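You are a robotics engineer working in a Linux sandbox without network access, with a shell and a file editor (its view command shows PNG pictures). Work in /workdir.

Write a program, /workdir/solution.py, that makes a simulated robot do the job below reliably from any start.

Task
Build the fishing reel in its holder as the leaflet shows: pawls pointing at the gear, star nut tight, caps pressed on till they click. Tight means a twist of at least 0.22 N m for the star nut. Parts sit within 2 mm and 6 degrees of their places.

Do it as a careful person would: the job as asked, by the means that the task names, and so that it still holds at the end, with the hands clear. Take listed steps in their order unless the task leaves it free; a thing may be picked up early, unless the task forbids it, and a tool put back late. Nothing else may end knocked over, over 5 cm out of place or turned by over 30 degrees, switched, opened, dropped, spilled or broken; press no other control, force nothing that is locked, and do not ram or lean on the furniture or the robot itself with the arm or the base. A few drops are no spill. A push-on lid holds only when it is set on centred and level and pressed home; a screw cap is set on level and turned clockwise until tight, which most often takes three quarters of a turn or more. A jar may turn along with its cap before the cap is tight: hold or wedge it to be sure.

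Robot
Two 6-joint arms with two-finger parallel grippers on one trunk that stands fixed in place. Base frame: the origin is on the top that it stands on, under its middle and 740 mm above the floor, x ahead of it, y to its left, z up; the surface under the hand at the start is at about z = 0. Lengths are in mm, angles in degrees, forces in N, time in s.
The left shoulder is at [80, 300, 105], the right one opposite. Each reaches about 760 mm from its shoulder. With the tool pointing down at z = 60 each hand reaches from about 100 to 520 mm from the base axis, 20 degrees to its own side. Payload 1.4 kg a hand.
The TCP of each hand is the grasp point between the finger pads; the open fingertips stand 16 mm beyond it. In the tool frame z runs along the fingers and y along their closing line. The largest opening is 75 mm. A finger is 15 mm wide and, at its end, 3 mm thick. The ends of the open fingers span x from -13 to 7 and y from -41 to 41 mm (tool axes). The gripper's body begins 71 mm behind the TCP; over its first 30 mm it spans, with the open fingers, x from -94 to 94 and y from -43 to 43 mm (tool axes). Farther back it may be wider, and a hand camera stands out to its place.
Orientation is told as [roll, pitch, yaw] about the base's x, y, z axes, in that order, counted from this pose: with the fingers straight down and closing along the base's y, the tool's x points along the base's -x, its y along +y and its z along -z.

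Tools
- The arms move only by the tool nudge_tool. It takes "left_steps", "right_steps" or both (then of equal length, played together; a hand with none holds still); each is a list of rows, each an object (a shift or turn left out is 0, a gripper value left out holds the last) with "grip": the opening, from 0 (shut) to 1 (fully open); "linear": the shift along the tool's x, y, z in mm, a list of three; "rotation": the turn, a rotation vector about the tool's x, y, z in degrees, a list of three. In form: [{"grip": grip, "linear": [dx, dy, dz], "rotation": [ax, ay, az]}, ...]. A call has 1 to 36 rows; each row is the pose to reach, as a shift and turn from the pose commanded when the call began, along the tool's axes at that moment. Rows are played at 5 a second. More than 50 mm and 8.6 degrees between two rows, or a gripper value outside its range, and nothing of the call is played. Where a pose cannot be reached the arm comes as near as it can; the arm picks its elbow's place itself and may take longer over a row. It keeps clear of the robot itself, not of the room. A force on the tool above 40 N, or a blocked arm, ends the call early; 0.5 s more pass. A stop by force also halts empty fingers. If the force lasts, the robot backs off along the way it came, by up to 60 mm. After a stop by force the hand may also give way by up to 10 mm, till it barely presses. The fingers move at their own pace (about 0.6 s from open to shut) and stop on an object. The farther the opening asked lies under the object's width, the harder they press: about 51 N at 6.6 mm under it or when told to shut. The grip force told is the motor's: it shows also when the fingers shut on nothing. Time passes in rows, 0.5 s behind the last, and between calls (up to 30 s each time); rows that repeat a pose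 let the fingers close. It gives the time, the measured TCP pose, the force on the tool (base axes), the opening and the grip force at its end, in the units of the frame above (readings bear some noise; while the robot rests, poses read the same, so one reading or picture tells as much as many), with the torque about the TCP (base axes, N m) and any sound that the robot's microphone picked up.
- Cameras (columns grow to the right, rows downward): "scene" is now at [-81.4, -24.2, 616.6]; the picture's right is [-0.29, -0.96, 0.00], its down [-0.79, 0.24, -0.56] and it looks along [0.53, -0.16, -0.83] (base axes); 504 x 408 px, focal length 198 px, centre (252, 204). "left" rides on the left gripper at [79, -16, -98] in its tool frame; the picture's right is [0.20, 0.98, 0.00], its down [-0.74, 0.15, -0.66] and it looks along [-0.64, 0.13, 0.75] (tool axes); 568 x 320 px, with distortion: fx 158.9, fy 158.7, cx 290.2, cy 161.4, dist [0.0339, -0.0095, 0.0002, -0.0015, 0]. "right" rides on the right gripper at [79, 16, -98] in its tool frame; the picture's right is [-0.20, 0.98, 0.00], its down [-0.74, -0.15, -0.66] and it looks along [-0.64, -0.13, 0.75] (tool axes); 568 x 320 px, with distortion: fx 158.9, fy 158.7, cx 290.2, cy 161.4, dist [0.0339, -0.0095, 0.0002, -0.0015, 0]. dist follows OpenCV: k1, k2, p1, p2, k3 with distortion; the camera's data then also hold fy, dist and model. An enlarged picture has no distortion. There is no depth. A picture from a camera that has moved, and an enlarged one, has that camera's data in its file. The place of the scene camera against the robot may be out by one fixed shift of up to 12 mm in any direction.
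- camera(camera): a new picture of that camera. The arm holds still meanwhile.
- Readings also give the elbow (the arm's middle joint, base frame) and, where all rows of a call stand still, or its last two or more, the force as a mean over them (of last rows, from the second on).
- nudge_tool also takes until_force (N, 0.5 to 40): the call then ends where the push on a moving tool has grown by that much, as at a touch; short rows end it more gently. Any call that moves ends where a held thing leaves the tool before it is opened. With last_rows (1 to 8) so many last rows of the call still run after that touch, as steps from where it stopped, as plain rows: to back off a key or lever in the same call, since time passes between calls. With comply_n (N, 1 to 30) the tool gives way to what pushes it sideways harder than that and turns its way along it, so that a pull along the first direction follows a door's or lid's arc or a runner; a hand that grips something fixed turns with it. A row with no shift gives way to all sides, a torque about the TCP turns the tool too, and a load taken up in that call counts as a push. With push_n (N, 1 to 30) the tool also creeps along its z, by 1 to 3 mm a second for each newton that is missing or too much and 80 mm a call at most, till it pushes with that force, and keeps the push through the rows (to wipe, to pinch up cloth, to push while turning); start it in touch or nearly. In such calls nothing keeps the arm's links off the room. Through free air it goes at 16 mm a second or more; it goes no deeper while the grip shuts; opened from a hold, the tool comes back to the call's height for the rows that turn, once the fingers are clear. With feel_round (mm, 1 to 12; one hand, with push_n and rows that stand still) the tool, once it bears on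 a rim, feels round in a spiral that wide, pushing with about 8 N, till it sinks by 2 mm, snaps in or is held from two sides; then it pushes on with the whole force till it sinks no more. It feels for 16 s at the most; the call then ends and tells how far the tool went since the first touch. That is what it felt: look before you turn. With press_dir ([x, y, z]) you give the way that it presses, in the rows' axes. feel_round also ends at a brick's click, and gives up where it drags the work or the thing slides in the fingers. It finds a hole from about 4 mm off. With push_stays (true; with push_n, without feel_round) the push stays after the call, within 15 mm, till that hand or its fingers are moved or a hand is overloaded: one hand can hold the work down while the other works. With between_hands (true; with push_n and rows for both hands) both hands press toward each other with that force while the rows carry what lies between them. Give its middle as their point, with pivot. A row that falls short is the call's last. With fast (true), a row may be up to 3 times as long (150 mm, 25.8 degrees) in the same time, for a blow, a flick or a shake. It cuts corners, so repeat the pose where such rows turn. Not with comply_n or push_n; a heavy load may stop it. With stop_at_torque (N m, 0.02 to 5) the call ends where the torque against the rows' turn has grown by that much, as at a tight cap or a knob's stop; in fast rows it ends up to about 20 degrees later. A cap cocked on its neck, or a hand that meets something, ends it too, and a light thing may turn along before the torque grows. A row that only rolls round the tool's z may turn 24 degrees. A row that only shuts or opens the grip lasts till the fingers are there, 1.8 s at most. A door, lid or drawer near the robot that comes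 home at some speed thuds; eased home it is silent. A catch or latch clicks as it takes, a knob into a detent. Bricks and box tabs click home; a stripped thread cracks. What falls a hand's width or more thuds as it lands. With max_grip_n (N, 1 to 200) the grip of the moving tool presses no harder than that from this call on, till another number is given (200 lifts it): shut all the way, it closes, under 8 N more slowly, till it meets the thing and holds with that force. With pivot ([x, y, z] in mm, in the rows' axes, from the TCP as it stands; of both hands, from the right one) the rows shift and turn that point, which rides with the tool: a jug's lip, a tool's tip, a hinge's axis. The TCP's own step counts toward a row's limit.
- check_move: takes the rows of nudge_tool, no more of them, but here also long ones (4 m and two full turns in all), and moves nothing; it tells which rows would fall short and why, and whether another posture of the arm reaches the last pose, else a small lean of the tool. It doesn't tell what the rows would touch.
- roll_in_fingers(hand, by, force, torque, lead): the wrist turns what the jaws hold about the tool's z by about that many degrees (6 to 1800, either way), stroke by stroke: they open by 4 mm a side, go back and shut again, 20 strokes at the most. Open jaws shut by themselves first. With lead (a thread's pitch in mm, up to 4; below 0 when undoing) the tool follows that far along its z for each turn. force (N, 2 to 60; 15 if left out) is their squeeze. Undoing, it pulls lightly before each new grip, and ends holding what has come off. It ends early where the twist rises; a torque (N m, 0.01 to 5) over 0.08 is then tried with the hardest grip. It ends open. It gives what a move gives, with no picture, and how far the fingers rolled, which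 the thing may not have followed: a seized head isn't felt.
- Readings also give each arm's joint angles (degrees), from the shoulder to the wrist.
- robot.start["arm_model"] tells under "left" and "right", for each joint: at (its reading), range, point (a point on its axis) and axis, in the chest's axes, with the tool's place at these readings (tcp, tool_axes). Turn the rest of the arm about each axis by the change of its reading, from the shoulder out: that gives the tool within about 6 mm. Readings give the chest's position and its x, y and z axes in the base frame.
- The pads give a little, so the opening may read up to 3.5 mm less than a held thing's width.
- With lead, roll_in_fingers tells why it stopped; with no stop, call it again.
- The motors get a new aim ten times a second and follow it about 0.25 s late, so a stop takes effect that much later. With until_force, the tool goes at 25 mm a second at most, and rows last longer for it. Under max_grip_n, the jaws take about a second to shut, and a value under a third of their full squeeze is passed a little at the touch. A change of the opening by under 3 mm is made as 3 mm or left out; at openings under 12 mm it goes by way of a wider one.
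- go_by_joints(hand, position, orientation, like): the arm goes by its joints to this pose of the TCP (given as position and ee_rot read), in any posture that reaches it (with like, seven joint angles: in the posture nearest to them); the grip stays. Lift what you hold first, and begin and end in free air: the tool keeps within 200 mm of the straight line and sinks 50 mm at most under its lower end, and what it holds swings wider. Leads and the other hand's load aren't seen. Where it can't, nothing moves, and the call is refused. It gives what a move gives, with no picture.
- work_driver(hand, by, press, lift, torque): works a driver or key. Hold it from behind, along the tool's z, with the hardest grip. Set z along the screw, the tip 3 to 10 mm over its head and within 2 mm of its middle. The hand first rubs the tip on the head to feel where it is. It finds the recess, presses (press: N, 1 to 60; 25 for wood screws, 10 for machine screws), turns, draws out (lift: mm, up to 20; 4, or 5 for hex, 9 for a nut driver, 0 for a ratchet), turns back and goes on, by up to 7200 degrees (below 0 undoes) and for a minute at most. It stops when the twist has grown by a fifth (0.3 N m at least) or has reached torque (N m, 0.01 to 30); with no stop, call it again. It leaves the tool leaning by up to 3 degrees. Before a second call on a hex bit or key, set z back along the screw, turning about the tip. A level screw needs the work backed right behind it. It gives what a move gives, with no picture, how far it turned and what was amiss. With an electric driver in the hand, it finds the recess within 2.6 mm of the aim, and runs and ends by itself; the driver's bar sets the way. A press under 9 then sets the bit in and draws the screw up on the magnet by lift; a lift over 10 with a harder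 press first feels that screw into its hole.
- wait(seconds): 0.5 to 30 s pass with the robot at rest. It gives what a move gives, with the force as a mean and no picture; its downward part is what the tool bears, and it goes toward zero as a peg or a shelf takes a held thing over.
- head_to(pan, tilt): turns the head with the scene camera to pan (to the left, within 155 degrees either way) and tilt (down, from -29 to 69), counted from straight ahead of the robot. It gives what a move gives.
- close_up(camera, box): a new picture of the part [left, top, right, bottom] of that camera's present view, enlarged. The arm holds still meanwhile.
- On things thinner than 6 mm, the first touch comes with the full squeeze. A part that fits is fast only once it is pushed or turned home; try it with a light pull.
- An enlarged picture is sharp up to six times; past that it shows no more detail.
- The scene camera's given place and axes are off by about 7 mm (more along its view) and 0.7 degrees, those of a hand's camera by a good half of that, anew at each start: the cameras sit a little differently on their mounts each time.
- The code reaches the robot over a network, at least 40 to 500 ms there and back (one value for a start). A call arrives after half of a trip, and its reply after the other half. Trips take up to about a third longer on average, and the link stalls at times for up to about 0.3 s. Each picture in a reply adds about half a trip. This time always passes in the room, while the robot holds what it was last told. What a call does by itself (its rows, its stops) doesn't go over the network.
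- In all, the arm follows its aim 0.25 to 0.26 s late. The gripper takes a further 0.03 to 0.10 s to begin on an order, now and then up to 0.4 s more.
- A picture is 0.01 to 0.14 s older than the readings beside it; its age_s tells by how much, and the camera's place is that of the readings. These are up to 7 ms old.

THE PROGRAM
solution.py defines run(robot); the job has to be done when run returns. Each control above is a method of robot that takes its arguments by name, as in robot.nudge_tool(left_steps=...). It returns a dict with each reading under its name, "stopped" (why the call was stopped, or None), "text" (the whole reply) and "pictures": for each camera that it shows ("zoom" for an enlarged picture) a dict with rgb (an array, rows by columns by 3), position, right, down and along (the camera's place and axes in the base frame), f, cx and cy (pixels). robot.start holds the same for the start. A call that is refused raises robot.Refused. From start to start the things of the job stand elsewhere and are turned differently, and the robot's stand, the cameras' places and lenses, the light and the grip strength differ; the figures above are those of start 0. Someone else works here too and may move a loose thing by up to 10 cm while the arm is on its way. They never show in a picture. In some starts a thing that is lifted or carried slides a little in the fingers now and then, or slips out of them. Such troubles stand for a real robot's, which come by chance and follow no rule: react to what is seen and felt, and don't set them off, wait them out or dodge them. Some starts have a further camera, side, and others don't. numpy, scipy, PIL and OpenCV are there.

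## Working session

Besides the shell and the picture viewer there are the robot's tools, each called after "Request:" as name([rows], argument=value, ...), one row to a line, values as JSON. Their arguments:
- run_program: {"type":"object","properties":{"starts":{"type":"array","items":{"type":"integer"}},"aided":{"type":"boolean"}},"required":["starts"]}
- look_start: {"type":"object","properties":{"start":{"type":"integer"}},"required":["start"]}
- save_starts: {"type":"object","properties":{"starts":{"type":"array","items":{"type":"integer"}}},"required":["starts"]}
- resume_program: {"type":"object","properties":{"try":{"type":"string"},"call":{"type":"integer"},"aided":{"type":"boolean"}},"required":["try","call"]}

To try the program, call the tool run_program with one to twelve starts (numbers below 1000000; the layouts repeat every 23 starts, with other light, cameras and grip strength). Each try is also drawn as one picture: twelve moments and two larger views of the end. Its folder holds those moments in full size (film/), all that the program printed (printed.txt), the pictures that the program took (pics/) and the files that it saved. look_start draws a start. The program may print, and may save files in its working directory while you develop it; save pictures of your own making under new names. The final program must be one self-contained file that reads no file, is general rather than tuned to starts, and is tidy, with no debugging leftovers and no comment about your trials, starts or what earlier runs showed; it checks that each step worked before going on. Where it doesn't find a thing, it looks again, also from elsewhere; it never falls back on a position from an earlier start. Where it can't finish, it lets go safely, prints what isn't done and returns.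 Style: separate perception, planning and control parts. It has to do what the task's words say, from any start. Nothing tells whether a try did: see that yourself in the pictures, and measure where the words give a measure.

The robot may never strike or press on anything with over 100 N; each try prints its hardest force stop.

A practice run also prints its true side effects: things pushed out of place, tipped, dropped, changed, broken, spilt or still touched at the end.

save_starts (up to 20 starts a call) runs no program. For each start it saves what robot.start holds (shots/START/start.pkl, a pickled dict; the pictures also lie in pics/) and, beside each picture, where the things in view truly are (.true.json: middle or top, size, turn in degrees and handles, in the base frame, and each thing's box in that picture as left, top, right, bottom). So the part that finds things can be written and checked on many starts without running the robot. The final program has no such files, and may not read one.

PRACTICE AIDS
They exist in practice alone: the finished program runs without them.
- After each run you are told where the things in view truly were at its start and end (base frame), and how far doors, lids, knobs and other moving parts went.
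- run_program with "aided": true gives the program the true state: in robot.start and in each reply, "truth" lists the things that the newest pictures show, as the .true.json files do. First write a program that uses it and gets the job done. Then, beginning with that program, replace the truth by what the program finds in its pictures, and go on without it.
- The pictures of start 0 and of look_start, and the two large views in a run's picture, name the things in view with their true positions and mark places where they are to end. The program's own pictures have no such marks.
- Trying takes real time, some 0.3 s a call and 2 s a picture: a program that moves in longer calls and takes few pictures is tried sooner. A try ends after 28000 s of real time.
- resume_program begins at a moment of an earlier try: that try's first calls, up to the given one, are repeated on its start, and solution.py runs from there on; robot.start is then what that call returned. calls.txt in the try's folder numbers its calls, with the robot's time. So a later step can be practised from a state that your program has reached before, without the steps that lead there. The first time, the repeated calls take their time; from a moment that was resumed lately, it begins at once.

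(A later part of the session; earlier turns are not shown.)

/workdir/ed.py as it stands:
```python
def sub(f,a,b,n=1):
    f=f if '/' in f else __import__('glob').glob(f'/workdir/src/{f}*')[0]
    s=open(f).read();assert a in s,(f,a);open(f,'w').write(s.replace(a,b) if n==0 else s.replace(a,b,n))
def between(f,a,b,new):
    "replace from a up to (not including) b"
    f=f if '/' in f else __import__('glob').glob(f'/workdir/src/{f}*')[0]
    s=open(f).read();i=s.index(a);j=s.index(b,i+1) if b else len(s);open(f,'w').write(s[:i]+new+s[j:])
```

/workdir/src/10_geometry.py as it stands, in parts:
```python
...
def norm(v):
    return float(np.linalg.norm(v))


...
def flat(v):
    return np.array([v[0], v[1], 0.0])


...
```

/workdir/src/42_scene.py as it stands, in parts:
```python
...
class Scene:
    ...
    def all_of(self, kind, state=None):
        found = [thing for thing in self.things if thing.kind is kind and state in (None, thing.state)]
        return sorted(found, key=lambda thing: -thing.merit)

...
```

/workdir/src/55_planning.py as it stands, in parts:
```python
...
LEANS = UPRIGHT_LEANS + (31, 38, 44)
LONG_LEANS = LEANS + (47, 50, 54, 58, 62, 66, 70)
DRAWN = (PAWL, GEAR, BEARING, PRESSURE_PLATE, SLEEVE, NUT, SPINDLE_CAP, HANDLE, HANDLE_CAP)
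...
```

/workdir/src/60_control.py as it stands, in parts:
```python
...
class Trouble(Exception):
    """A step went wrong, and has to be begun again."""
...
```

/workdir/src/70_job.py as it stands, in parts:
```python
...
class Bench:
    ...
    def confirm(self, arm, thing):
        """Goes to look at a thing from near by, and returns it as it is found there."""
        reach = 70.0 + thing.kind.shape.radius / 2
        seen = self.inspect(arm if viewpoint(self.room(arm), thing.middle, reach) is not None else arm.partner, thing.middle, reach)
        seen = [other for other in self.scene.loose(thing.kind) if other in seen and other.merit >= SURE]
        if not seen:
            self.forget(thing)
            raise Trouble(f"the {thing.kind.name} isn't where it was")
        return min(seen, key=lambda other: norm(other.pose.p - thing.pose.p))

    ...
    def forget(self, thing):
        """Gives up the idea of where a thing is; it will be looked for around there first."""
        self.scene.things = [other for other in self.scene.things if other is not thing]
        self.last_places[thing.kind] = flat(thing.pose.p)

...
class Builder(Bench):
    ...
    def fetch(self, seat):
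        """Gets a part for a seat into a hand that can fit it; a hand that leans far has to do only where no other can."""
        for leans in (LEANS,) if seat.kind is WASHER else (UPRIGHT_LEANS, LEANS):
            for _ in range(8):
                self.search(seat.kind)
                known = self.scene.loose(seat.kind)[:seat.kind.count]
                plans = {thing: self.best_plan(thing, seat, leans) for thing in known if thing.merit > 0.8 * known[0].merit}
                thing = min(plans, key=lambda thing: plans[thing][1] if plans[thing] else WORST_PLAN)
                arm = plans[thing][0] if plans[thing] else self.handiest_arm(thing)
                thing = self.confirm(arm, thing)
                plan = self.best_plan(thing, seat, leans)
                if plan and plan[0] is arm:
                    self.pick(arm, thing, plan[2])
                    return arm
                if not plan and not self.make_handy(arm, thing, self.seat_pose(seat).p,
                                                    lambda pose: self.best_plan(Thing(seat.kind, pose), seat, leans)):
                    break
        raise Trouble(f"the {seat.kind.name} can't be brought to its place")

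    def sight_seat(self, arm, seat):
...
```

```bash
cd /workdir && cat src/20_solids.py src/60_control.py
```

```text
# ======================================================================================================
# Solids: what the things look like
# ======================================================================================================

FAR = 1e9
QUARTER_TURN = rot_z(90).T


def shares(n):
    return (np.arange(n) + 0.5)[:, None] / n


def round_directions(n, over=360.0, start=0.0):
    angles = np.radians(start + over * shares(n))
    return np.hstack([np.cos(angles), np.sin(angles), 0 * angles])


def span_in_slab(start, step, low, high):
    """Along rays, the stretch over which one coordinate lies between two values."""
    step = np.where(np.abs(step) < 1e-9, 1e-9, step)
    a, b = (low - start) / step, (high - start) / step
    return np.minimum(a, b), np.maximum(a, b)


def span_in_circle(start, step, radius):
    """Along rays, the stretch that lies within an upright cylinder about the origin."""
    a = np.maximum((step ** 2).sum(1), 1e-12)
    b = (start * step).sum(1)
    root = b * b - a * ((start ** 2).sum(1) - radius ** 2)
    half = np.sqrt(np.maximum(root, 0))
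    return np.where(root > 0, (-b - half) / a, FAR), np.where(root > 0, (-b + half) / a, FAR)


class Lathe:
    """A turned solid. Its wall and its bore are lists of (radius, z) from below.

    The rings (radius, z, weight) are the circles on it that show as edges; the top's rim may be rounded.
    """

    def __init__(self, wall, bore=(), rings=(), at=(0, 0), rounded=0.0, weight=1.0):
        self.wall, self.bore = ([(*a, *b) for a, b in zip(line, line[1:]) if b[1] > a[1]] for line in (wall, bore))
        self.rings, self.rounded, self.weight = rings, rounded, weight
        self.at = np.array([at[0], at[1], 0.0])
        if rounded:
            r0, z0, r1, z1 = self.wall.pop()
            self.wall += [(r0, z0, r1, z1 - rounded), (r1, z1 - rounded, r1 - 0.6 * rounded, z1)]

    def edges(self, eye, spacing):
        eye, found = eye - self.at, []
        for radius, z, weight in self.rings:
            out = round_directions(max(round(2 * math.pi * radius / spacing), 10))
            found.append((radius * out + z * UP, out @ QUARTER_TURN, weight))
        far, toward = max(math.hypot(eye[0], eye[1]), 1e-6), bearing_of(eye)
        for r0, z0, r1, z1 in self.wall[:-1] if self.rounded else self.wall:
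            cosine = (r0 + (r1 - r0) / (z1 - z0) * (eye[2] - z0)) / far
            n = round((z1 - z0) / spacing)
            if abs(cosine) < 1 and n:
                for sign in (-1, 1):
                    out = heading(toward + sign * math.degrees(math.acos(np.clip(cosine, -1, 1))))
                    low, high = r0 * out + z0 * UP, r1 * out + z1 * UP
                    found.append((low + shares(n) * (high - low), np.tile(unit(high - low), (n, 1)), 1.0))
        if self.rounded:
            radius, z = self.wall[-1][:2]
            out = round_directions(max(round(math.pi * radius / spacing), 6), 180, toward + 90)
            core = (radius - self.rounded) * out + z * UP
            across, up = ((eye - core) * out).sum(1), eye[2] - z
            slope = np.arctan2(up, across) - np.arccos(self.rounded / np.hypot(up, across))
            normals = np.cos(slope)[:, None] * out + np.sin(slope)[:, None] * UP
            points = core + self.rounded * normals
            found.append((points, unit(np.cross(normals, eye - points)), 1.0))
        return [(points + self.at, tangents, weight * self.weight) for points, tangents, weight in found]

    def hides(self, points, rays):
        points, inside = points - self.at, 0.0
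        for sections, sign in ((self.wall, 1), (self.bore, -1)):
            for r0, z0, r1, z1 in sections:
                a, b = span_in_slab(points[:, 2], rays[:, 2], z0, z1)
                c, d = span_in_circle(points[:, :2], rays[:, :2], min(r0, r1) - 0.03 if sign > 0 else max(r0, r1) + 0.03)
                inside += sign * np.maximum(np.minimum(b, d) - np.maximum(np.maximum(a, c), 0), 0)
        return inside > 0.1 + np.zeros(len(points))

    def pieces(self):
        """Convex pieces, each as its corner points."""
        out = round_directions(24)
        return [np.concatenate([r0 * out + z0 * UP, r1 * out + z1 * UP]) + self.at for r0, z0, r1, z1 in self.wall]

    def distances(self, points):
        radii, z = np.hypot(*(points - self.at)[:, :2].T), points[:, 2]
        return np.min([np.maximum(radii - max(r0, r1), np.maximum(z0 - z, z - z1)) for r0, z0, r1, z1 in self.wall]
                      or [FAR + z], 0)

    def cloud(self, spacing):
        """Points on the surface."""
        if not self.wall:
            return []
        path = np.reshape(self.wall, (-1, 2)).tolist() + np.reshape(self.bore, (-1, 2)).tolist()[::-1]
        path = np.array(path + [(0.01, path[-1][1])] * bool(path[-1][1]))
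        profile = np.concatenate([np.linspace(a, b, 1 + math.ceil(norm(b - a) / spacing))[1:] for a, b in zip(path, path[1:])])
        return [r * round_directions(max(6, math.ceil(7 * r / spacing))) + z * UP + self.at for r, z in profile]


class Block:
    """A convex solid between two polygons with the same number of corners."""

    def __init__(self, bottom, top, weight=1.0, show="top sides bottom"):
        self.bottom, self.top = np.array(bottom, float), np.array(top, float)
        self.weight = weight
        ahead = np.roll(np.arange(len(self.top)), -1)
        lines = {"top": zip(self.top, self.top[ahead]), "sides": zip(self.bottom, self.top),
                 "bottom": zip(self.bottom, self.bottom[ahead])}
        self.lines = [line for name in show.split() for line in lines[name]]
        normals = np.cross(self.bottom[ahead] - self.bottom + self.top[ahead] - self.top, self.top - self.bottom)
        anchors = np.concatenate([self.bottom, [self.bottom[0], self.top[0]]])
        caps = [np.cross(face, face[ahead]).sum(0) for face in (self.bottom, self.top)]
        normals = unit(np.concatenate([normals, caps]))
        middle = (self.bottom.mean(0) + self.top.mean(0)) / 2
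        self.normals = normals * np.sign(((anchors - middle) * normals).sum(1))[:, None]
        self.limits = (anchors * self.normals).sum(1) - 0.03

    @staticmethod
    def prism(polygon, z0, z1, **options):
        return Block([(x, y, z0) for x, y in polygon], [(x, y, z1) for x, y in polygon], **options)

    @staticmethod
    def box(x0, x1, y0, y1, z0, z1, **options):
        return Block.prism([(x0, y0), (x1, y0), (x1, y1), (x0, y1)], z0, z1, **options)

    def edges(self, eye, spacing):
        return line_samples(self.lines, spacing, self.weight)

    def hides(self, points, rays):
        slope = rays @ self.normals.T
        slope = np.where(np.abs(slope) < 1e-9, 1e-9, slope)
        reach = (self.limits - points @ self.normals.T) / slope
        enter = np.maximum(np.where(slope < 0, reach, -FAR).max(1), 0)
        return np.where(slope > 0, reach, FAR).min(1) - enter > 0.1

    def pieces(self):
        return [np.concatenate([self.bottom, self.top])]

    def distances(self, points):
        return (points @ self.normals.T - self.limits).max(1)

    def cloud(self, spacing):
        middle, found = np.tile(self.top.mean(0), (len(self.top), 1)), []
        for start, end in ((self.bottom, self.top), (self.top, middle)):
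            for ring in np.linspace(start, end, 1 + math.ceil(np.abs(end - start).max() / spacing))[1:]:
                found += [np.linspace(a, b, 1 + math.ceil(norm(b - a) / spacing))[1:] for a, b in zip(ring, np.roll(ring, 1, 0))]
        return found


class Bar(Block):
    """A box with rounded edges. What shows of it is its outline and the border of its flat top."""

    def __init__(self, x0, x1, y0, y1, z0, z1, rounded, weight=1.0):
        self.core, solid = (Block.box(x0 + d, x1 - d, y0 + d, y1 - d, z0 + d, z1 - d) for d in (rounded, 0.43 * rounded))
        super().__init__(solid.bottom, solid.top, weight)
        self.rounded = rounded

    def edges(self, eye, spacing):
        outline, corners = [], self.core.pieces()[0]
        for (a, b), sign in itertools.product(self.core.lines, (-1, 1)):
            out = sign * unit(np.cross(b - a, eye - a))
            if ((corners - a) @ out).max() < 1e-6:
                out = unit(out + self.rounded / norm(eye - a) * unit(eye - a))
                outline.append((a + self.rounded * out, b + self.rounded * out))
        border = [(a + self.rounded * UP, b + self.rounded * UP) for a, b in self.core.lines[:4]]
        return (line_samples(outline, spacing, self.weight)
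                + line_samples(border, spacing, 0.4 * self.weight))


class Capsule:
    """A rod with round ends. It shows no edges; it only stands in the way."""

    weight = 0.0

    def __init__(self, a, b, radius):
        self.a, self.b, self.radius = np.array(a, float), np.array(b, float), radius

    def hides(self, points, rays):
        offsets = self.a + shares(8) * (self.b - self.a) - points[:, None]
        along = np.maximum((offsets * rays[:, None]).sum(2), 0)
        return ((offsets ** 2).sum(2) - along ** 2).min(1) < self.radius ** 2

    def distances(self, points):
        share = np.clip((points - self.a) @ (self.b - self.a) / max(norm(self.b - self.a) ** 2, 1e-9), 0, 1)
        return np.linalg.norm(points - self.a - share[:, None] * (self.b - self.a), axis=1) - self.radius

    def pieces(self):
        ball = self.radius * unit([v for v in itertools.product((-1, 0, 1), repeat=3) if any(v)])
        return [np.concatenate([self.a + ball, self.b + ball])]

    def cloud(self, spacing):
        ball = self.radius * unit([v for v in itertools.product((-1, 0, 1), repeat=3) if any(v)])
        return [middle + ball for middle in np.linspace(self.a, self.b, 2 + int(norm(self.b - self.a) / 25))]


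class Lines:
    """Edges that belong to no solid of their own."""

    def __init__(self, path, closed=False, weight=1.0):
        path = np.array(path, float)
        self.lines = list(zip(path, np.roll(path, -1, 0)))[:None if closed else -1]
        self.weight = weight

    def edges(self, eye, spacing):
        return line_samples(self.lines, spacing, self.weight)

    def hides(self, points, rays):
        return np.zeros(len(points), bool)

    def pieces(self):
        return []

    def distances(self, points):
        return np.full(len(points), FAR)

    def cloud(self, spacing):
        return []


def line_samples(lines, spacing, weight):
    found = []
    for a, b in lines:
        n = max(round(norm(b - a) / spacing), 1)
        found.append((a + shares(n) * (b - a), np.tile(unit(b - a), (n, 1)), weight * min(norm(b - a) / spacing, 1)))
    return found


class Placed:
    """A shape with a pose, as a solid of another shape."""

    weight = 1.0

    def __init__(self, shape, pose):
        self.shape, self.pose, self.back = shape, pose, pose.inverse()

    def edges(self, eye, spacing):
        points, tangents, weights = self.shape.edges(self.back(eye), spacing)
        return [(self.pose(points), tangents @ self.pose.R.T, weights)]

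    def hides(self, points, rays):
        points, rays = self.back(points), rays @ self.pose.R
        return np.any([solid.hides(points, rays) for solid in self.shape.solids], 0)

    def pieces(self):
        return [self.pose(piece) for piece in self.shape.pieces]

    def distances(self, points):
        return self.shape.distances(self.back(points))

    def cloud(self, spacing):
        return [self.pose(self.shape.cloud)]


class Shape:
    """Solids in one frame. The origin is under the thing, on its main axis, and z points up.

    The marks of a nearly round shape are those of its solids that tell how it is turned.
    """

    def __init__(self, solids, marks=None):
        self.solids, self.marks = list(solids), marks
        self.pieces = [piece for solid in self.solids for piece in solid.pieces()]
        corners = np.concatenate(self.pieces) if self.pieces else self.edges(UP, 5)[0]
        self.corners = corners
        self.radius = float(np.hypot(corners[:, 0], corners[:, 1]).max())
        self.height = float(corners[:, 2].max())

    def cloud(self):
        spacing = np.clip(self.radius / 20, 2.0, 12.0)
        return np.concatenate([points for solid in self.solids for points in solid.cloud(spacing)])

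    def distances(self, points):
        """How far points are from the shape, at the least."""
        return np.min([solid.distances(points) for solid in self.solids], 0)

    def edges(self, eye, spacing):
        """Points on the edges, the edges' directions there, and how much each point counts."""
        found = [edge for solid in self.solids if solid.weight for edge in solid.edges(eye, spacing)]
        return (np.concatenate([e[0] for e in found]), np.concatenate([e[1] for e in found]),
                np.concatenate([np.full(len(e[0]), e[2]) for e in found]))

    def hides(self, points, eye):
        rays = unit(eye - points)
        hidden = np.zeros(len(points), bool)
        for solid in self.solids:
            hidden |= solid.hides(points, rays)
        return hidden


# ======================================================================================================
# Control: moving an arm
# ======================================================================================================

FULL_OPENING = 75.0
USUAL_TRAIL = np.array([0.2, 0.62, 0.38, 0.3, 0.43, 0.22])
MOST_SAG = np.array([0.15, 1.0, 1.0, 1.0, 0.4, 0.3])
JOINT_STIFFNESS = np.array([80.0, 80.0, 80.0, 10.0, 10.0, 10.0])


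class Trouble(Exception):
    """A step went wrong, and has to be begun again."""


class Slip(Trouble):
    """The load has left the fingers."""


class Arm:
    """Moves one arm. Friction makes each joint trail its aim, so the aim is put ahead by what was seen of that."""

    def __init__(self, robot, side):
        self.robot, self.side = robot, side
        self.posture = Posture(side, robot.start)
        self.linkage = self.posture.linkage
        self.eye = HandEye(robot, self.posture)
        self.aim = self.posture.read.copy()
        self.trail = USUAL_TRAIL * [[-1], [1]]
        self.aim_known = True
        self.push = 0.0
        self.clicks = 0
        self.reply = robot.start
        self.load = self.grasp = self.partner = None

    @property
    def tool(self):
        return self.posture.tool

    @property
    def gap(self):
        return self.posture.gap

    def note(self, reply):
        self.reply = reply
        self.posture.note(reply)
        self.clicks += any(sound in reply["text"] for sound in ("click", "snap"))
        if self.load:
            self.load.pose = self.tool @ self.grasp.part

    def play(self, aims, opening=None, **options):
        """Plays rows of joint aims; tells whether all were played."""
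        aims = np.clip(aims, LOWEST_JOINTS + 0.3, HIGHEST_JOINTS - 0.3)
        aims[:, 2] = np.maximum(aims[:, 2], FOREARM_BEND + 1)
        for first in range(0, len(aims), 36):
            back = self.linkage.tool(self.aim).inverse()
            steps = [back @ self.linkage.tool(aim) for aim in aims[first:first + 36]]
            rows = [{"linear": step.p.tolist(), "rotation": rotation_vector(step.R).tolist()} for step in steps]
            if opening is not None:
                rows[0]["grip"] = float(np.clip(opening / FULL_OPENING, 0, 1))
            try:
                self.note(self.robot.nudge_tool(**{self.side + "_steps": rows}, **options))
            except self.robot.Refused as refusal:
                raise Trouble(f"a move was refused: {refusal}") from None
            self.aim = aims[first:first + 36][-1]
            refused = "out of reach" in self.reply["text"] or "would meet" in self.reply["text"]
            if refused:
                self.posture.shun(self.posture.read, aims[-1])
            stopped = refused or self.reply["stopped"]
            if stopped:
                self.lose_aim()
                self.partner.lose_aim()
            if self.load and (self.gap < self.grasp.hold.width - 6 or "left the tool" in self.reply["text"]):
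                raise Slip(f"the {self.load.kind.name} slipped out of the fingers")
            if stopped:
                return False
        return True

    def follow(self, path, opening=None, free=False, push=0.0, **options):
        """Goes through joint readings, pushing down with some force by the end.

        After a slow move through free air, it notes how far each joint trails.
        """
        self.find_aim()
        middle, half = self.trail.mean(0), (self.trail[1] - self.trail[0]) / 2
        lead, last, aims = np.clip((self.ahead - middle) / half, -1, 1), self.posture.read, []
        for joints, force in zip(path, np.linspace(self.push, push, len(path) + 1)[1:]):
            lead, last = np.clip(lead + (joints - last) / 0.06, -1, 1), joints
            aims.append(joints + middle + lead * half + self.bend(joints, force))
        self.push = push
        done = self.play(self.in_steps(aims + aims[-1:]), opening, **options)
        if done and free and not push:
            surprise = np.clip(self.ahead - middle - lead * half, -0.3, 0.3) * (np.abs(lead) > 0.99)
            middle = np.clip(middle + 0.25 * surprise, -MOST_SAG, MOST_SAG)
            half = np.clip(half + 0.2 * surprise * lead, 0.4 * USUAL_TRAIL, 2.5 * USUAL_TRAIL)
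            self.trail = middle + half * [[-1], [1]]
        return done

    @property
    def ahead(self):
        """How far the aim is ahead of the joints, apart from what the load and the push need."""
        return self.aim - self.posture.read - self.bend(self.posture.read, self.push)

    def bend(self, joints, push):
        """How far the aim has to be ahead of the joints for the hand to bear its load and push down with a force."""
        force = (self.load.kind.weight if self.load else 0.0) - push
        levers = np.degrees(self.linkage.twist(joints, self.linkage.tool(joints)((0, 0, 12)))[2]) / 1000
        return np.degrees(levers * force / JOINT_STIFFNESS)

    def in_steps(self, aims):
        """Puts in rows where two aims lie too far apart."""
        rows = [self.aim]
        for aim in aims:
            for count in itertools.count(2):
                between = np.linspace(rows[-1], aim, count)
                poses = [self.linkage.tool(joints) for joints in between]
                if all(norm(a.p - b.p) < 46 and a.turn_to(b) < 8 for a, b in zip(poses, poses[1:])):
                    break
            rows += list(between[1:])
        return np.array(rows[1:])

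    def travel(self, stations, opening=None, pace=40.0):
        """Goes by the joints from station to station, slowing down at each."""
        path, last = [], self.posture.read
        for station in stations:
            poses = [self.linkage.tool(joints) for joints in np.linspace(last, station, 7)]
            rows = sum(max(norm(a.p - b.p) / pace, a.turn_to(b) / 7.0) for a, b in zip(poses, poses[1:]))
            if rows > 0.02:
                share = np.linspace(0, 1, 2 + math.ceil(1.25 * rows))[1:]
                share = share - np.sin(2 * math.pi * share) / (8 * math.pi)
                path += [last + part * (station - last) for part in share]
            last = station
        if not self.follow(path or [last], opening):
            raise Trouble("the arm was stopped on its way")

    def slide(self, tool, pace=8.0, opening=None, free=True, push=0.0):
        """Takes the tool straight to a pose, by so many mm a row."""
        start = self.tool
        count = max(1, math.ceil(max(norm(tool.p - start.p) / pace, start.turn_to(tool) / 5)))
        shares_of_way = list(np.linspace(0, 1, count + 1)[1:-1]) + [1 - 0.3 / count] * (count > 1) + [1.0]
        return self.follow([self.posture.nearest_joints(start.toward(tool, share))[0] for share in shares_of_way],
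                           opening, free and pace <= 10, push)

    def swing(self, tool, about, angle, push=0.0, **options):
        """Turns the tool from a pose about an upright axis."""
        angles = np.linspace(0, angle, 1 + math.ceil(abs(angle) / 7.5))[1:]
        path = [self.posture.nearest_joints(tool.turned(rot_z(a), about))[0] for a in angles]
        return not path or self.follow(path, push=push, **options)

    @property
    def twist(self):
        """The torque against a clockwise turn."""
        return float(self.reply[self.side + "_ft_torque"][2])

    def settle(self, tool, point=(0, 0, FINGERTIP), within=0.45, tries=4):
        """Goes to a pose again and again, till a point of the tool lies right above or at its place; tells if it got near."""
        for attempt in range(tries + 2):
            miss = tool(point) - self.tool(point)
            near = norm(miss[:2]) < within + 2.5
            if near and (attempt >= tries or norm(miss[:2]) < within and abs(miss[2]) < max(within, 1.2)
                         and self.tool.turn_to(tool) < max(within, 0.8)):
                return True
            if attempt == tries:
                self.lose_aim()
            self.slide(tool)
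        return norm(flat(tool(point) - self.tool(point))) < within + 2.5

    def lower(self, tool, step=9.0):
        """Sinks to a pose by short steps; tells whether nothing held the hand or its load up."""
        for _ in range(30):
            height = max(self.tool.p[2] - tool.p[2] - step, 0.0)
            self.slide(tool.raised(height), 5.0, free=False)
            if self.tool.p[2] - tool.p[2] - height > (3.5 if height == 0 else 0.6 * step):
                return False
            if height == 0:
                return True
        return False

    def touch_down(self, tool, beyond=8.0):
        """Sinks through a pose till the hand or its load is held up; tells whether it was."""
        for depth in np.arange(2.5, beyond + 0.1, 2.0):
            self.slide(tool.raised(-depth), 4.0, free=False)
            if self.tool.p[2] - (tool.p[2] - depth) > 1.7:
                return True
        return False

    def press(self, tool, firmest, beyond=3.0):
        """Goes down the line through a pose, pushing the harder the less it sinks, till it sinks no more."""
        push = 0.0
        for _ in range(40):
            before = self.tool.p[2]
            if not self.slide(tool.raised(before - 6 - tool.p[2]), 3.0, free=False, push=push):
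                return
            sunk = before - self.tool.p[2]
            if sunk < 0.4 and push >= firmest or self.tool.p[2] < tool.p[2] - beyond:
                return
            push = min(push + max(5 - sunk, 0.0), firmest)

    def relax(self):
        """Aims the joints at where they are."""
        self.push = 0.0
        self.play(self.in_steps(list(np.linspace(self.aim, self.posture.read + self.trail.mean(0), 3)[1:])))

    def open(self, opening):
        self.play(np.array([self.aim] * 2), opening)

    def close(self, force):
        self.play(np.array([self.aim] * 3), 0.0, max_grip_n=force)

    def lose_aim(self):
        self.aim, self.aim_known, self.push = self.posture.read.copy(), False, 0.0

    def find_aim(self):
        """After a stop the aim is not known exactly; an absolute move to where the hand is sets it anew."""
        if not self.aim_known:
            aim = self.linkage.tool(self.aim)
            axes = aim.R @ TOOL_DOWN
            angles = [bearing_of((axes[2, 2], axes[2, 1])), -math.degrees(math.asin(axes[2, 0])), bearing_of(axes[:, 0])]
            try:
                self.note(self.robot.go_by_joints(hand=self.side, position=aim.p.tolist(), orientation=angles,
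                                                  like=list(self.reply[self.side + "_joint angles"])))
                self.aim_known = True
            except self.robot.Refused:
                pass
```

```bash
cd /workdir && cat src/10_geometry.py | sed -n 1,122p; cat t93.py; cat exp/drop.py; cat mk_all.sh; cat mock.py
```

```text
# ======================================================================================================
# Geometry
# ======================================================================================================

UP = np.array([0.0, 0.0, 1.0])
TOOL_DOWN = np.diag([-1.0, 1.0, -1.0])


def norm(v):
    return float(np.linalg.norm(v))


def unit(v):
    v = np.asarray(v, float)
    return v / np.maximum(np.linalg.norm(v, axis=-1, keepdims=True), 1e-12)


def wrap(angle, period=360.0):
    return (angle + period / 2) % period - period / 2


def bearing_of(v):
    return math.degrees(math.atan2(v[1], v[0]))


def heading(angle):
    return np.array([math.cos(math.radians(angle)), math.sin(math.radians(angle)), 0.0])


def flat(v):
    return np.array([v[0], v[1], 0.0])


def rotation(vector):
    return cv2.Rodrigues(np.radians(np.asarray(vector, float)))[0]


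def rotation_vector(matrix):
    axis = np.array([matrix[2, 1] - matrix[1, 2], matrix[0, 2] - matrix[2, 0], matrix[1, 0] - matrix[0, 1]]) / 2
    sine, cosine = norm(axis), (np.trace(matrix) - 1) / 2
    if sine < 1e-4 and cosine < 0:
        return np.degrees(cv2.Rodrigues(matrix)[0].ravel())
    return unit(axis) * math.degrees(math.atan2(sine, cosine))


def rot_x(a):
    c, s = math.cos(math.radians(a)), math.sin(math.radians(a))
    return np.array([[1, 0, 0], [0, c, -s], [0, s, c]])


def rot_y(a):
    c, s = math.cos(math.radians(a)), math.sin(math.radians(a))
    return np.array([[c, 0, s], [0, 1, 0], [-s, 0, c]])


def rot_z(a):
    c, s = math.cos(math.radians(a)), math.sin(math.radians(a))
    return np.array([[c, -s, 0], [s, c, 0], [0, 0, 1]])


def angle_between(a, b):
    return math.degrees(math.atan2(norm(np.cross(a, b)), float(np.dot(a, b))))


def turn_onto(a, b):
    """The shortest turn that takes the direction a to the direction b."""
    return rotation(unit(np.cross(a, b)) * angle_between(a, b))


class Pose:
    """A place and an orientation; also the map from its own frame to the frame that it is told in."""

    def __init__(self, p=(0, 0, 0), R=None):
        self.p = np.array(p, float)
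        self.R = np.eye(3) if R is None else np.array(R, float)

    @staticmethod
    def upright(x, y, z=0.0, yaw=0.0):
        return Pose((x, y, z), rot_z(yaw))

    def __matmul__(self, other):
        return Pose(self.p + self.R @ other.p, self.R @ other.R)

    def __call__(self, points):
        return np.asarray(points, float) @ self.R.T + self.p

    def inverse(self):
        return Pose(-self.R.T @ self.p, self.R.T)

    def shifted(self, by):
        return Pose(self.p + by, self.R)

    def raised(self, by):
        return Pose(self.p + by * UP, self.R)

    def turned(self, R, about=None):
        about = self.p if about is None else about
        return Pose(about + R @ (self.p - about), R @ self.R)

    def toward(self, other, share):
        turn = rotation_vector(other.R @ self.R.T)
        return Pose(self.p + share * (other.p - self.p), rotation(share * turn) @ self.R)

    def turn_to(self, other):
        return norm(rotation_vector(other.R @ self.R.T))

    @property
    def axis(self):
        return self.R[:, 2]

    @property
    def tilt(self):
        return angle_between(self.axis, UP)

    @property
    def yaw(self):
        return bearing_of(turn_onto(self.axis, UP) @ self.R[:, 0])

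    def levelled(self):
        return Pose(self.p, rot_z(self.yaw))

from lab import *
def drops():
    for f in sorted(glob.glob('runs/031*/drops.pkl')):
        run=f.split('/')[1]
        for d in pickle.load(open(f,'rb')):
            views=[]
            for n in range(d['n'],d['n']-25,-1):
                if n<1: break
                e,v=dbg(run,n)
                if e['tag']=='held': break
                if e['tag']=='round': views.append((n,e,v.moved(Pose(*e['tool']))))
            yield run,d,views
if __name__=='__main__':
  ims=[]
  for run,d,views in drops():
    t=d['truth']
    if t['tilt']>20 and views:
        n,e,w=views[0];c=np.array(t['centre']);r=32 if 'guard' in t['name'] else 22
        p=w.around([c],r);im=cv2.resize((255*(p.rgb[:,:,::-1]/255.)**.8).astype('u1'),(200,200),interpolation=cv2.INTER_CUBIC)
        cv2.putText(im,f"{run[9:]}#{n} {d['kind'][:9]} {t['tilt']}",(2,11),0,.4,(0,255,255));ims.append(im)
  mont(ims,'v/a.png',7)
_NM={'pawl':'check pawl','gear':'ratchet gear','bearing':'ball bearing','spool':'line spool','sleeve':'spacer sleeve','handle':'reel handle','back plate':'reel back plate'}
def _tr(r,kind):
    tr=r.get('truth') or [];tr=tr['things'] if isinstance(tr,dict) else tr
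    return [t for t in tr if t['name']==_NM.get(kind.name,kind.name)]
def _drop(b,R,arm,k):
    h=b.scene.one(HOLDER);kind=arm.load.kind;place=h.pose.raised(HOLDER_TOP+SPINDLE_TOP+15)
    st=settings_of(b.room(arm),kind,arm.grasp,place,5,0,turns=ALL_WAYS)
    goal=arm.posture.nearest_joints(place@Pose(R=rot_z(st.turn))@arm.grasp.part.inverse())[0] if st else arm.linkage.station(0,250,150,20)
    P=[];of=arm.follow;arm.follow=lambda path,*a,**kw:(P.append(path),True)[1]
    try: b.travel(arm,goal)
    finally: del arm.follow
    path=P[0];k=min(k,len(path)-2);thing=arm.load;at=(arm.posture.tool_at(path[k])@arm.grasp.part).p;w=arm.grasp.hold.width;arm.load=None
    on=R.nudge_tool
    def nt(**kw):
        rows=kw[arm.side+'_steps'];rows[min(k,len(rows)-1)]['grip']=min(1,(w+8)/75);return on(**kw)
    R.nudge_tool=nt
    try: arm.follow(path[:k+2])
    finally: del R.nudge_tool
    R.wait(seconds=2);b.scene.things.remove(thing);arm.slide(arm.tool.raised(15),free=False)
    seen=_tr(R.camera(camera=arm.side),kind)+_tr(R.camera(camera='scene'),kind)
    seen=[t for t in seen if all(norm(flat(o.pose.p-t['centre']))>25 for o in b.scene.all_of(kind)) and all(norm(np.array(t['centre'])-p)>8 for p in _D)]
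    if not seen:
        b.park(arm);seen=[t for pan in(-30,30) for t in _tr((R.head_to(pan=pan,tilt=57) if b.has_head else 0,R.camera(camera='scene'))[1],kind)]
        seen=[t for t in seen if all(norm(flat(o.pose.p-t['centre']))>25 for o in b.scene.all_of(kind)) and all(norm(np.array(t['centre'])-p)>8 for p in _D)]
    if not seen: return T('DROP',kind.name,'from',at,'LOST')
    t=min(seen,key=lambda t:norm(flat(at-t['centre'])));c=np.array(t['centre'],float);_D.append(c)
    T('DROP',kind.name,'row',k,'from',at,'to',c,'dist',int(norm(flat(c-at))),'tilt',t.get('tilt',0),'holder',h.pose.inverse()(c)[:2].astype(int),t)
    for reach in(170,70): b.glance(flat(c),reach)
    t2=[x for x in _tr(R.camera(camera=arm.side),kind) if norm(np.array(x['centre'])-c)<60];T('REST',t2)
    _L.append(dict(kind=kind.name,truth=(t2 or [t])[0],n=_N[0],at=at));pickle.dump(_L,open('drops.pkl','wb'))
    b.scene.things=[o for o in b.scene.things if not(o.state==LOOSE and norm(flat(o.pose.p-c))<20 and o.kind in SMALL_KINDS)]
    ob=Thing(Kind('dropped',Shape([Lathe([(20,0),(20,25)],rings=[(20,0,1)])]),'steel'),Pose(flat(c)+max(c[2]-15,0)*UP));ob.state=FITTED;b.scene.things.append(ob)
_D=[];_L=[]
def run(robot):
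    R=_Robot(robot);b=Builder(R);rng=np.random.default_rng(int(abs(robot.start['left_position'][0])*100))
    try:
        b.start();b.find_holder()
        for kind in [HANDLE,HANDLE_CAP,PAWL,SLEEVE,SPINDLE_CAP,GUARD,BEARING,NUT,PRESSURE_PLATE,GEAR,WASHER,HANDLE,HANDLE_CAP,PAWL,BEARING,SPOOL,PLATE]:
            try:
                ts=[t for t in b.scene.loose(kind) if t.merit>.4 and all(norm(flat(t.pose.p-c))>25 for c in _D) and min(a.linkage.reach_to(t.pose.p) for a in b.arms)<640]
                if not ts: continue
                arm=b.handiest_arm(ts[0]);t=b.confirm(arm,ts[0]);g=first_grasp(b.room(arm),t)
                if not g: continue
                b.pick(arm,t,g);_drop(b,R,arm,int(rng.integers(3,9)))
            except Trouble as e:
                T('trouble',e)
                for a in b.arms:
                    if a.load: a.load=None;a.open(60)
    except Exception: print(traceback.format_exc()[-700:])
    pickle.dump(_TR,open('truth.pkl','wb'))
#!/bin/bash
export OMP_NUM_THREADS=1 OPENBLAS_NUM_THREADS=1
echo "$@" | tr ' ' '\n' | xargs -P2 -n1 python3 mock.py > v/mock_all.txt 2>&1
"""planning-only mock: python3 mock.py LAYOUT[:seed] ...  (seed>0: shove parts about)"""
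import lab
from lab import *
import re,ast,traceback
G=lab.__dict__;LOG=[];ST={}
def log(*a): LOG.append(' '.join(str(x) for x in a))
def world(s,seed):
    runs=[r for r in sorted(glob.glob('runs/0[2-9][0-9]_start*/state0.pkl')) if int(r.split('start')[1].split('/')[0])%23==s]
    run=runs[-1].split('/')[1];b=load_state(run,0);T={}
    for t in truth(s): T[t['name'],tuple(t['centre'])]=t['yaw']
    ST['boxes']=[c for n,c in T if 'box' in n];sc=b.scene;keep=[t for t in sc.things if t.state==STANDING];rng=np.random.default_rng(seed*100+s)
    for kind in {x.kind:0 for x in SEATS}:
        have=[t for t in sc.all_of(kind) if t.merit>.42][:kind.count]
        for (n,c),y in T.items():
            if KINDS.get(n) is kind and len(have)<kind.count and all(norm(flat(t.pose.p-c))>40 for t in have): have.append(Thing(kind,Pose(flat(c)+(15*UP if kind is WASHER else 0),rot_z(y))))
        while len(have)<kind.count:
            p=np.array([rng.uniform(150,600),rng.uniform(-600,600),0])
            if all(norm(flat(t.pose.p-p))>t.kind.shape.radius+45 for t in sc.things+have) and sc.bare[cell_of(p)]: have.append(Thing(kind,Pose(p,rot_z(rng.uniform(0,360)))))
        keep+=have
    for t in keep: t.merits={t.kind:1.}
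    sc.things=keep
    for t in keep:
        if seed and t.state==LOOSE and t.kind is not WASHER and rng.random()<.4:
            for _ in range(20):
                p=t.pose.p+rng.uniform(30,100)*heading(rng.uniform(0,360));pose=Pose(p,rot_z(rng.uniform(0,360)));pts=pose(t.kind.shape.corners)
                if all(o.kind.shape.distances(o.pose.inverse()(pts)).min()>15 and norm(flat(o.pose.p-p))>40 for o in keep if o is not t) and sc.bare[cell_of(pts)].mean()>.8 and norm(p)>90+t.kind.shape.radius and min(a.linkage.reach_to(p) for a in b.arms)>110+t.kind.shape.radius and min(a.linkage.reach_to(p) for a in b.arms)<700: t.pose=pose;break
    sc.map_clutter()
    for a in b.arms:
        a.posture.errors=np.zeros(9);a.posture.read=a.linkage.station(*PARKED);a.aim=a.posture.read.copy()
    return b
def follow(s,path,opening=None,free=False,push=0.,**k):
    b=ST['b'];ST['t']+=.2*len(path)+.8
    if opening is not None: s.posture.gap=opening
    o=s.partner;room=Room(b.scene,s.posture,o.linkage.bulk(o.posture.read)) if len(path)>6 else None
    if room:
        sh,s.posture.shunned=s.posture.shunned,[];d=min(room.off_robot(q) for q in path);s.posture.shunned=sh
        if d<-4: log('  NEAR-ROBOT',round(d),s.tool.p.round())
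    q=np.array(path[-1]);s.posture.read=s.aim=q
    if s.load: s.load.pose=s.tool@s.grasp.part
    return True
Arm.follow=follow
osl=Arm.slide
def slide(s,tool,*a,**k):
    r=osl(s,tool,*a,**k)
    if norm(s.tool.p-tool.p)>1.5: log('  SHORT',round(norm(s.tool.p-tool.p)),tool.p.round(),traceback.extract_stack()[-2].name)
    return r
Arm.slide=slide
Arm.relax=lambda s:None
def _open(s,g): s.posture.gap=g
Arm.open=_open
def _close(s,f): s.posture.gap=ST['w']
Arm.close=_close
Arm.touch_down=lambda s,tool,beyond=8.:(s.slide(tool.raised(-3) if s.load else tool),True)[1]
def _press(s,tool,f,beyond=3.):
    if s.load and s.load.kind is NUT: ST['turn']=0;return
    s.slide(tool);s.clicks+=1
Arm.press=_press
osw=Arm.swing
def swing(s,tool,about,angle,push=0.,**k):
    r=osw(s,tool,about,angle,push,**k)
    if s.load: ST['turn']-=angle;ST['sw']+=1
    return r
Arm.swing=swing
Arm.twist=property(lambda s:.5 if ST['turn']>2150 else .05)
Bench.sight=lambda s,arm,t,*a,**k:True
Bench.check_load=lambda *a,**k:None
def sight_seat(s,arm,seat):
    h=s.scene.one(HOLDER)
    if not len(arm.eye.camera.pixels(arm.tool@arm.eye.mount,[h.middle])): log('  holder middle out of sight',seat.kind.name)
Builder.sight_seat=sight_seat
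def lr(s,sc,p,r):
    m=np.linalg.norm(CELLS-p,axis=2)<r+50
    for c in ST['boxes']: m&=np.linalg.norm(CELLS-flat(c),axis=2)>60
    sc.bare|=m;sc.map_clutter();return sc.near(p,r)
HandEye.look_round=lr
def seated(s,kind,place,rise,others): return Fit(place,1.,100)
HandEye.seated=seated
op=Bench.pick
def pick(s,arm,t,g):
    ST['w']=g.hold.width;log(' pick',arm.side[0],t.kind.name,t.pose.p[:2].round(),'r',int(arm.linkage.reach_to(t.pose.p)),'lean',g.lean);ST['picks']+=1;ST['lean']=g.lean;return op(s,arm,t,g)
Bench.pick=pick
osd=Bench.set_down
def sd(s,arm,p,*a): log(' set_down',p.p[:2].round(),arm.load.kind.name);ST['sd'].append(arm.load.kind.name[:5]);return osd(s,arm,p,*a)
Bench.set_down=sd
oi=Builder.insert
def ins(s,arm,seat):
    if arm.grasp.lean>24: ST['hi'].append(f'{seat.kind.name}{arm.grasp.lean}')
    oi(s,arm,seat);t=s.fitted[seat]
    if seat.kind is not NUT:
        for a in (arm,):
            if plan_press(s.room(a,[t]),seat.kind,Pose(s.seat_pose(seat).p,t.pose.R),max(seat.rise-seat.kind.shape.height,seat.drop)+8) is None: log('  NO-PRESS',seat.kind.name)
Builder.insert=ins
og=Builder.grip_nut
def gn(s,arm,*a): ST['w']=38;ST['grips']+=1;return og(s,arm,*a)
Builder.grip_nut=gn
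ops=G['plan_stroke']
def ps(room,t,*a):
    r=ops(room,t,*a);log(' stroke',t.kind.name,int(room.posture.linkage.reach_to(t.pose.p)),bool(r));return r
G['plan_stroke']=ps
G['print']=lambda *a:log('  PRINT',*a)
if __name__=='__main__':
  for arg in sys.argv[1:]:
    s,seed=(list(map(int,arg.split(':')))+[0])[:2];LOG.clear();b=world(s,seed);ST.update(b=b,t=0,picks=0,sd=[],hi=[],turn=0,sw=0,grips=0);t0=time.time();res='OK'
    try:
        b.find_holder()
        for seat in STEPS: log('==',seat.kind.name);b.fit(seat)
    except (Stuck,Trouble) as e: res=f'FAIL {e}'
    except Exception: res='CRASH '+traceback.format_exc()[-700:]
    b.finish();open(f'v/mock{arg}.txt','w').write('\n'.join(LOG)+'\n')
    import collections
    odd=collections.Counter(re.sub(r'-?\d+\.?','',l).replace('[','').replace(']','').strip()[:60] for l in LOG if l.startswith('  '))
    sys.stdout.write(f"{arg} {res} holder r {[int(a.linkage.reach_to(b.scene.one(HOLDER).pose.p)) for a in b.arms]} grips {ST['grips']} down {' '.join(ST['sd'])} hi {ST['hi']} {dict(odd) or ''} cpu {time.time()-t0:.0f}\n");sys.stdout.flush()
```

```bash
cd /workdir && python3 - <<'E'
from ed import *
sub('55',"LONG_LEANS = LEANS + (47, 50, 54, 58, 62, 66, 70)","LONG_LEANS = LEANS + (47, 50, 54, 58, 62, 66, 70, -16, -24, -32)")
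sub('70',"""                    break
        raise Trouble(f"the {seat.kind.name} can't be brought to its place")""","""                    break
        self.forget(thing)
        raise Trouble(f"the {seat.kind.name} can't be brought to its place")""")
sub('./mock.py',"have=[t for t in sc.all_of(kind) if t.merit>.42][:kind.count]","""have=[t for t in sc.all_of(kind) if t.merit>.42];tc=[c for (n,c) in T if KINDS.get(n) is kind]
        if len(tc)>=kind.count: have=[t for t in have if any(norm(flat(t.pose.p-c))<25 for c in tc)]
        have=have[:kind.count]""")
E
./mk.sh dev/trace.py && cat mk.sh && timeout 560 ./mk_all.sh 13 16 2 5 9 0 15 17; cat v/mock_all.txt
```

```text
3049 solution.py
#!/bin/bash
# mk.sh [exp files...] : build solution.py from src + extras
cd /workdir; cat src/*.py "$@" > solution.py; python3 -c "compile(open('solution.py').read(),'s','exec')"; wc -l solution.py
16 OK holder r [302, 614] grips 13 down pawl gear beari line  hi []  cpu 47
13 FAIL the sleeve isn't fitted holder r [321, 554] grips 0 down  hi [] {'PRINT Once more: no free way for the arm': 20} cpu 64
2 OK holder r [264, 517] grips 13 down pawl spool beari hi [] {'SHORT     settle': 1} cpu 66
5 OK holder r [610, 357] grips 11 down press star  spind line  hi []  cpu 50
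9 OK holder r [329, 553] grips 11 down pawl gear beari hi []  cpu 56
0 OK holder r [612, 352] grips 11 down spool sleev spind handl hi ['cork washer31']  cpu 57
15 OK holder r [611, 352] grips 11 down pawl pawl beari beari spind handl hi []  cpu 71
17 OK holder r [614, 355] grips 13 down pawl sleev star  spind handl handl handl line  hi ['cork washer31']  cpu 71
```

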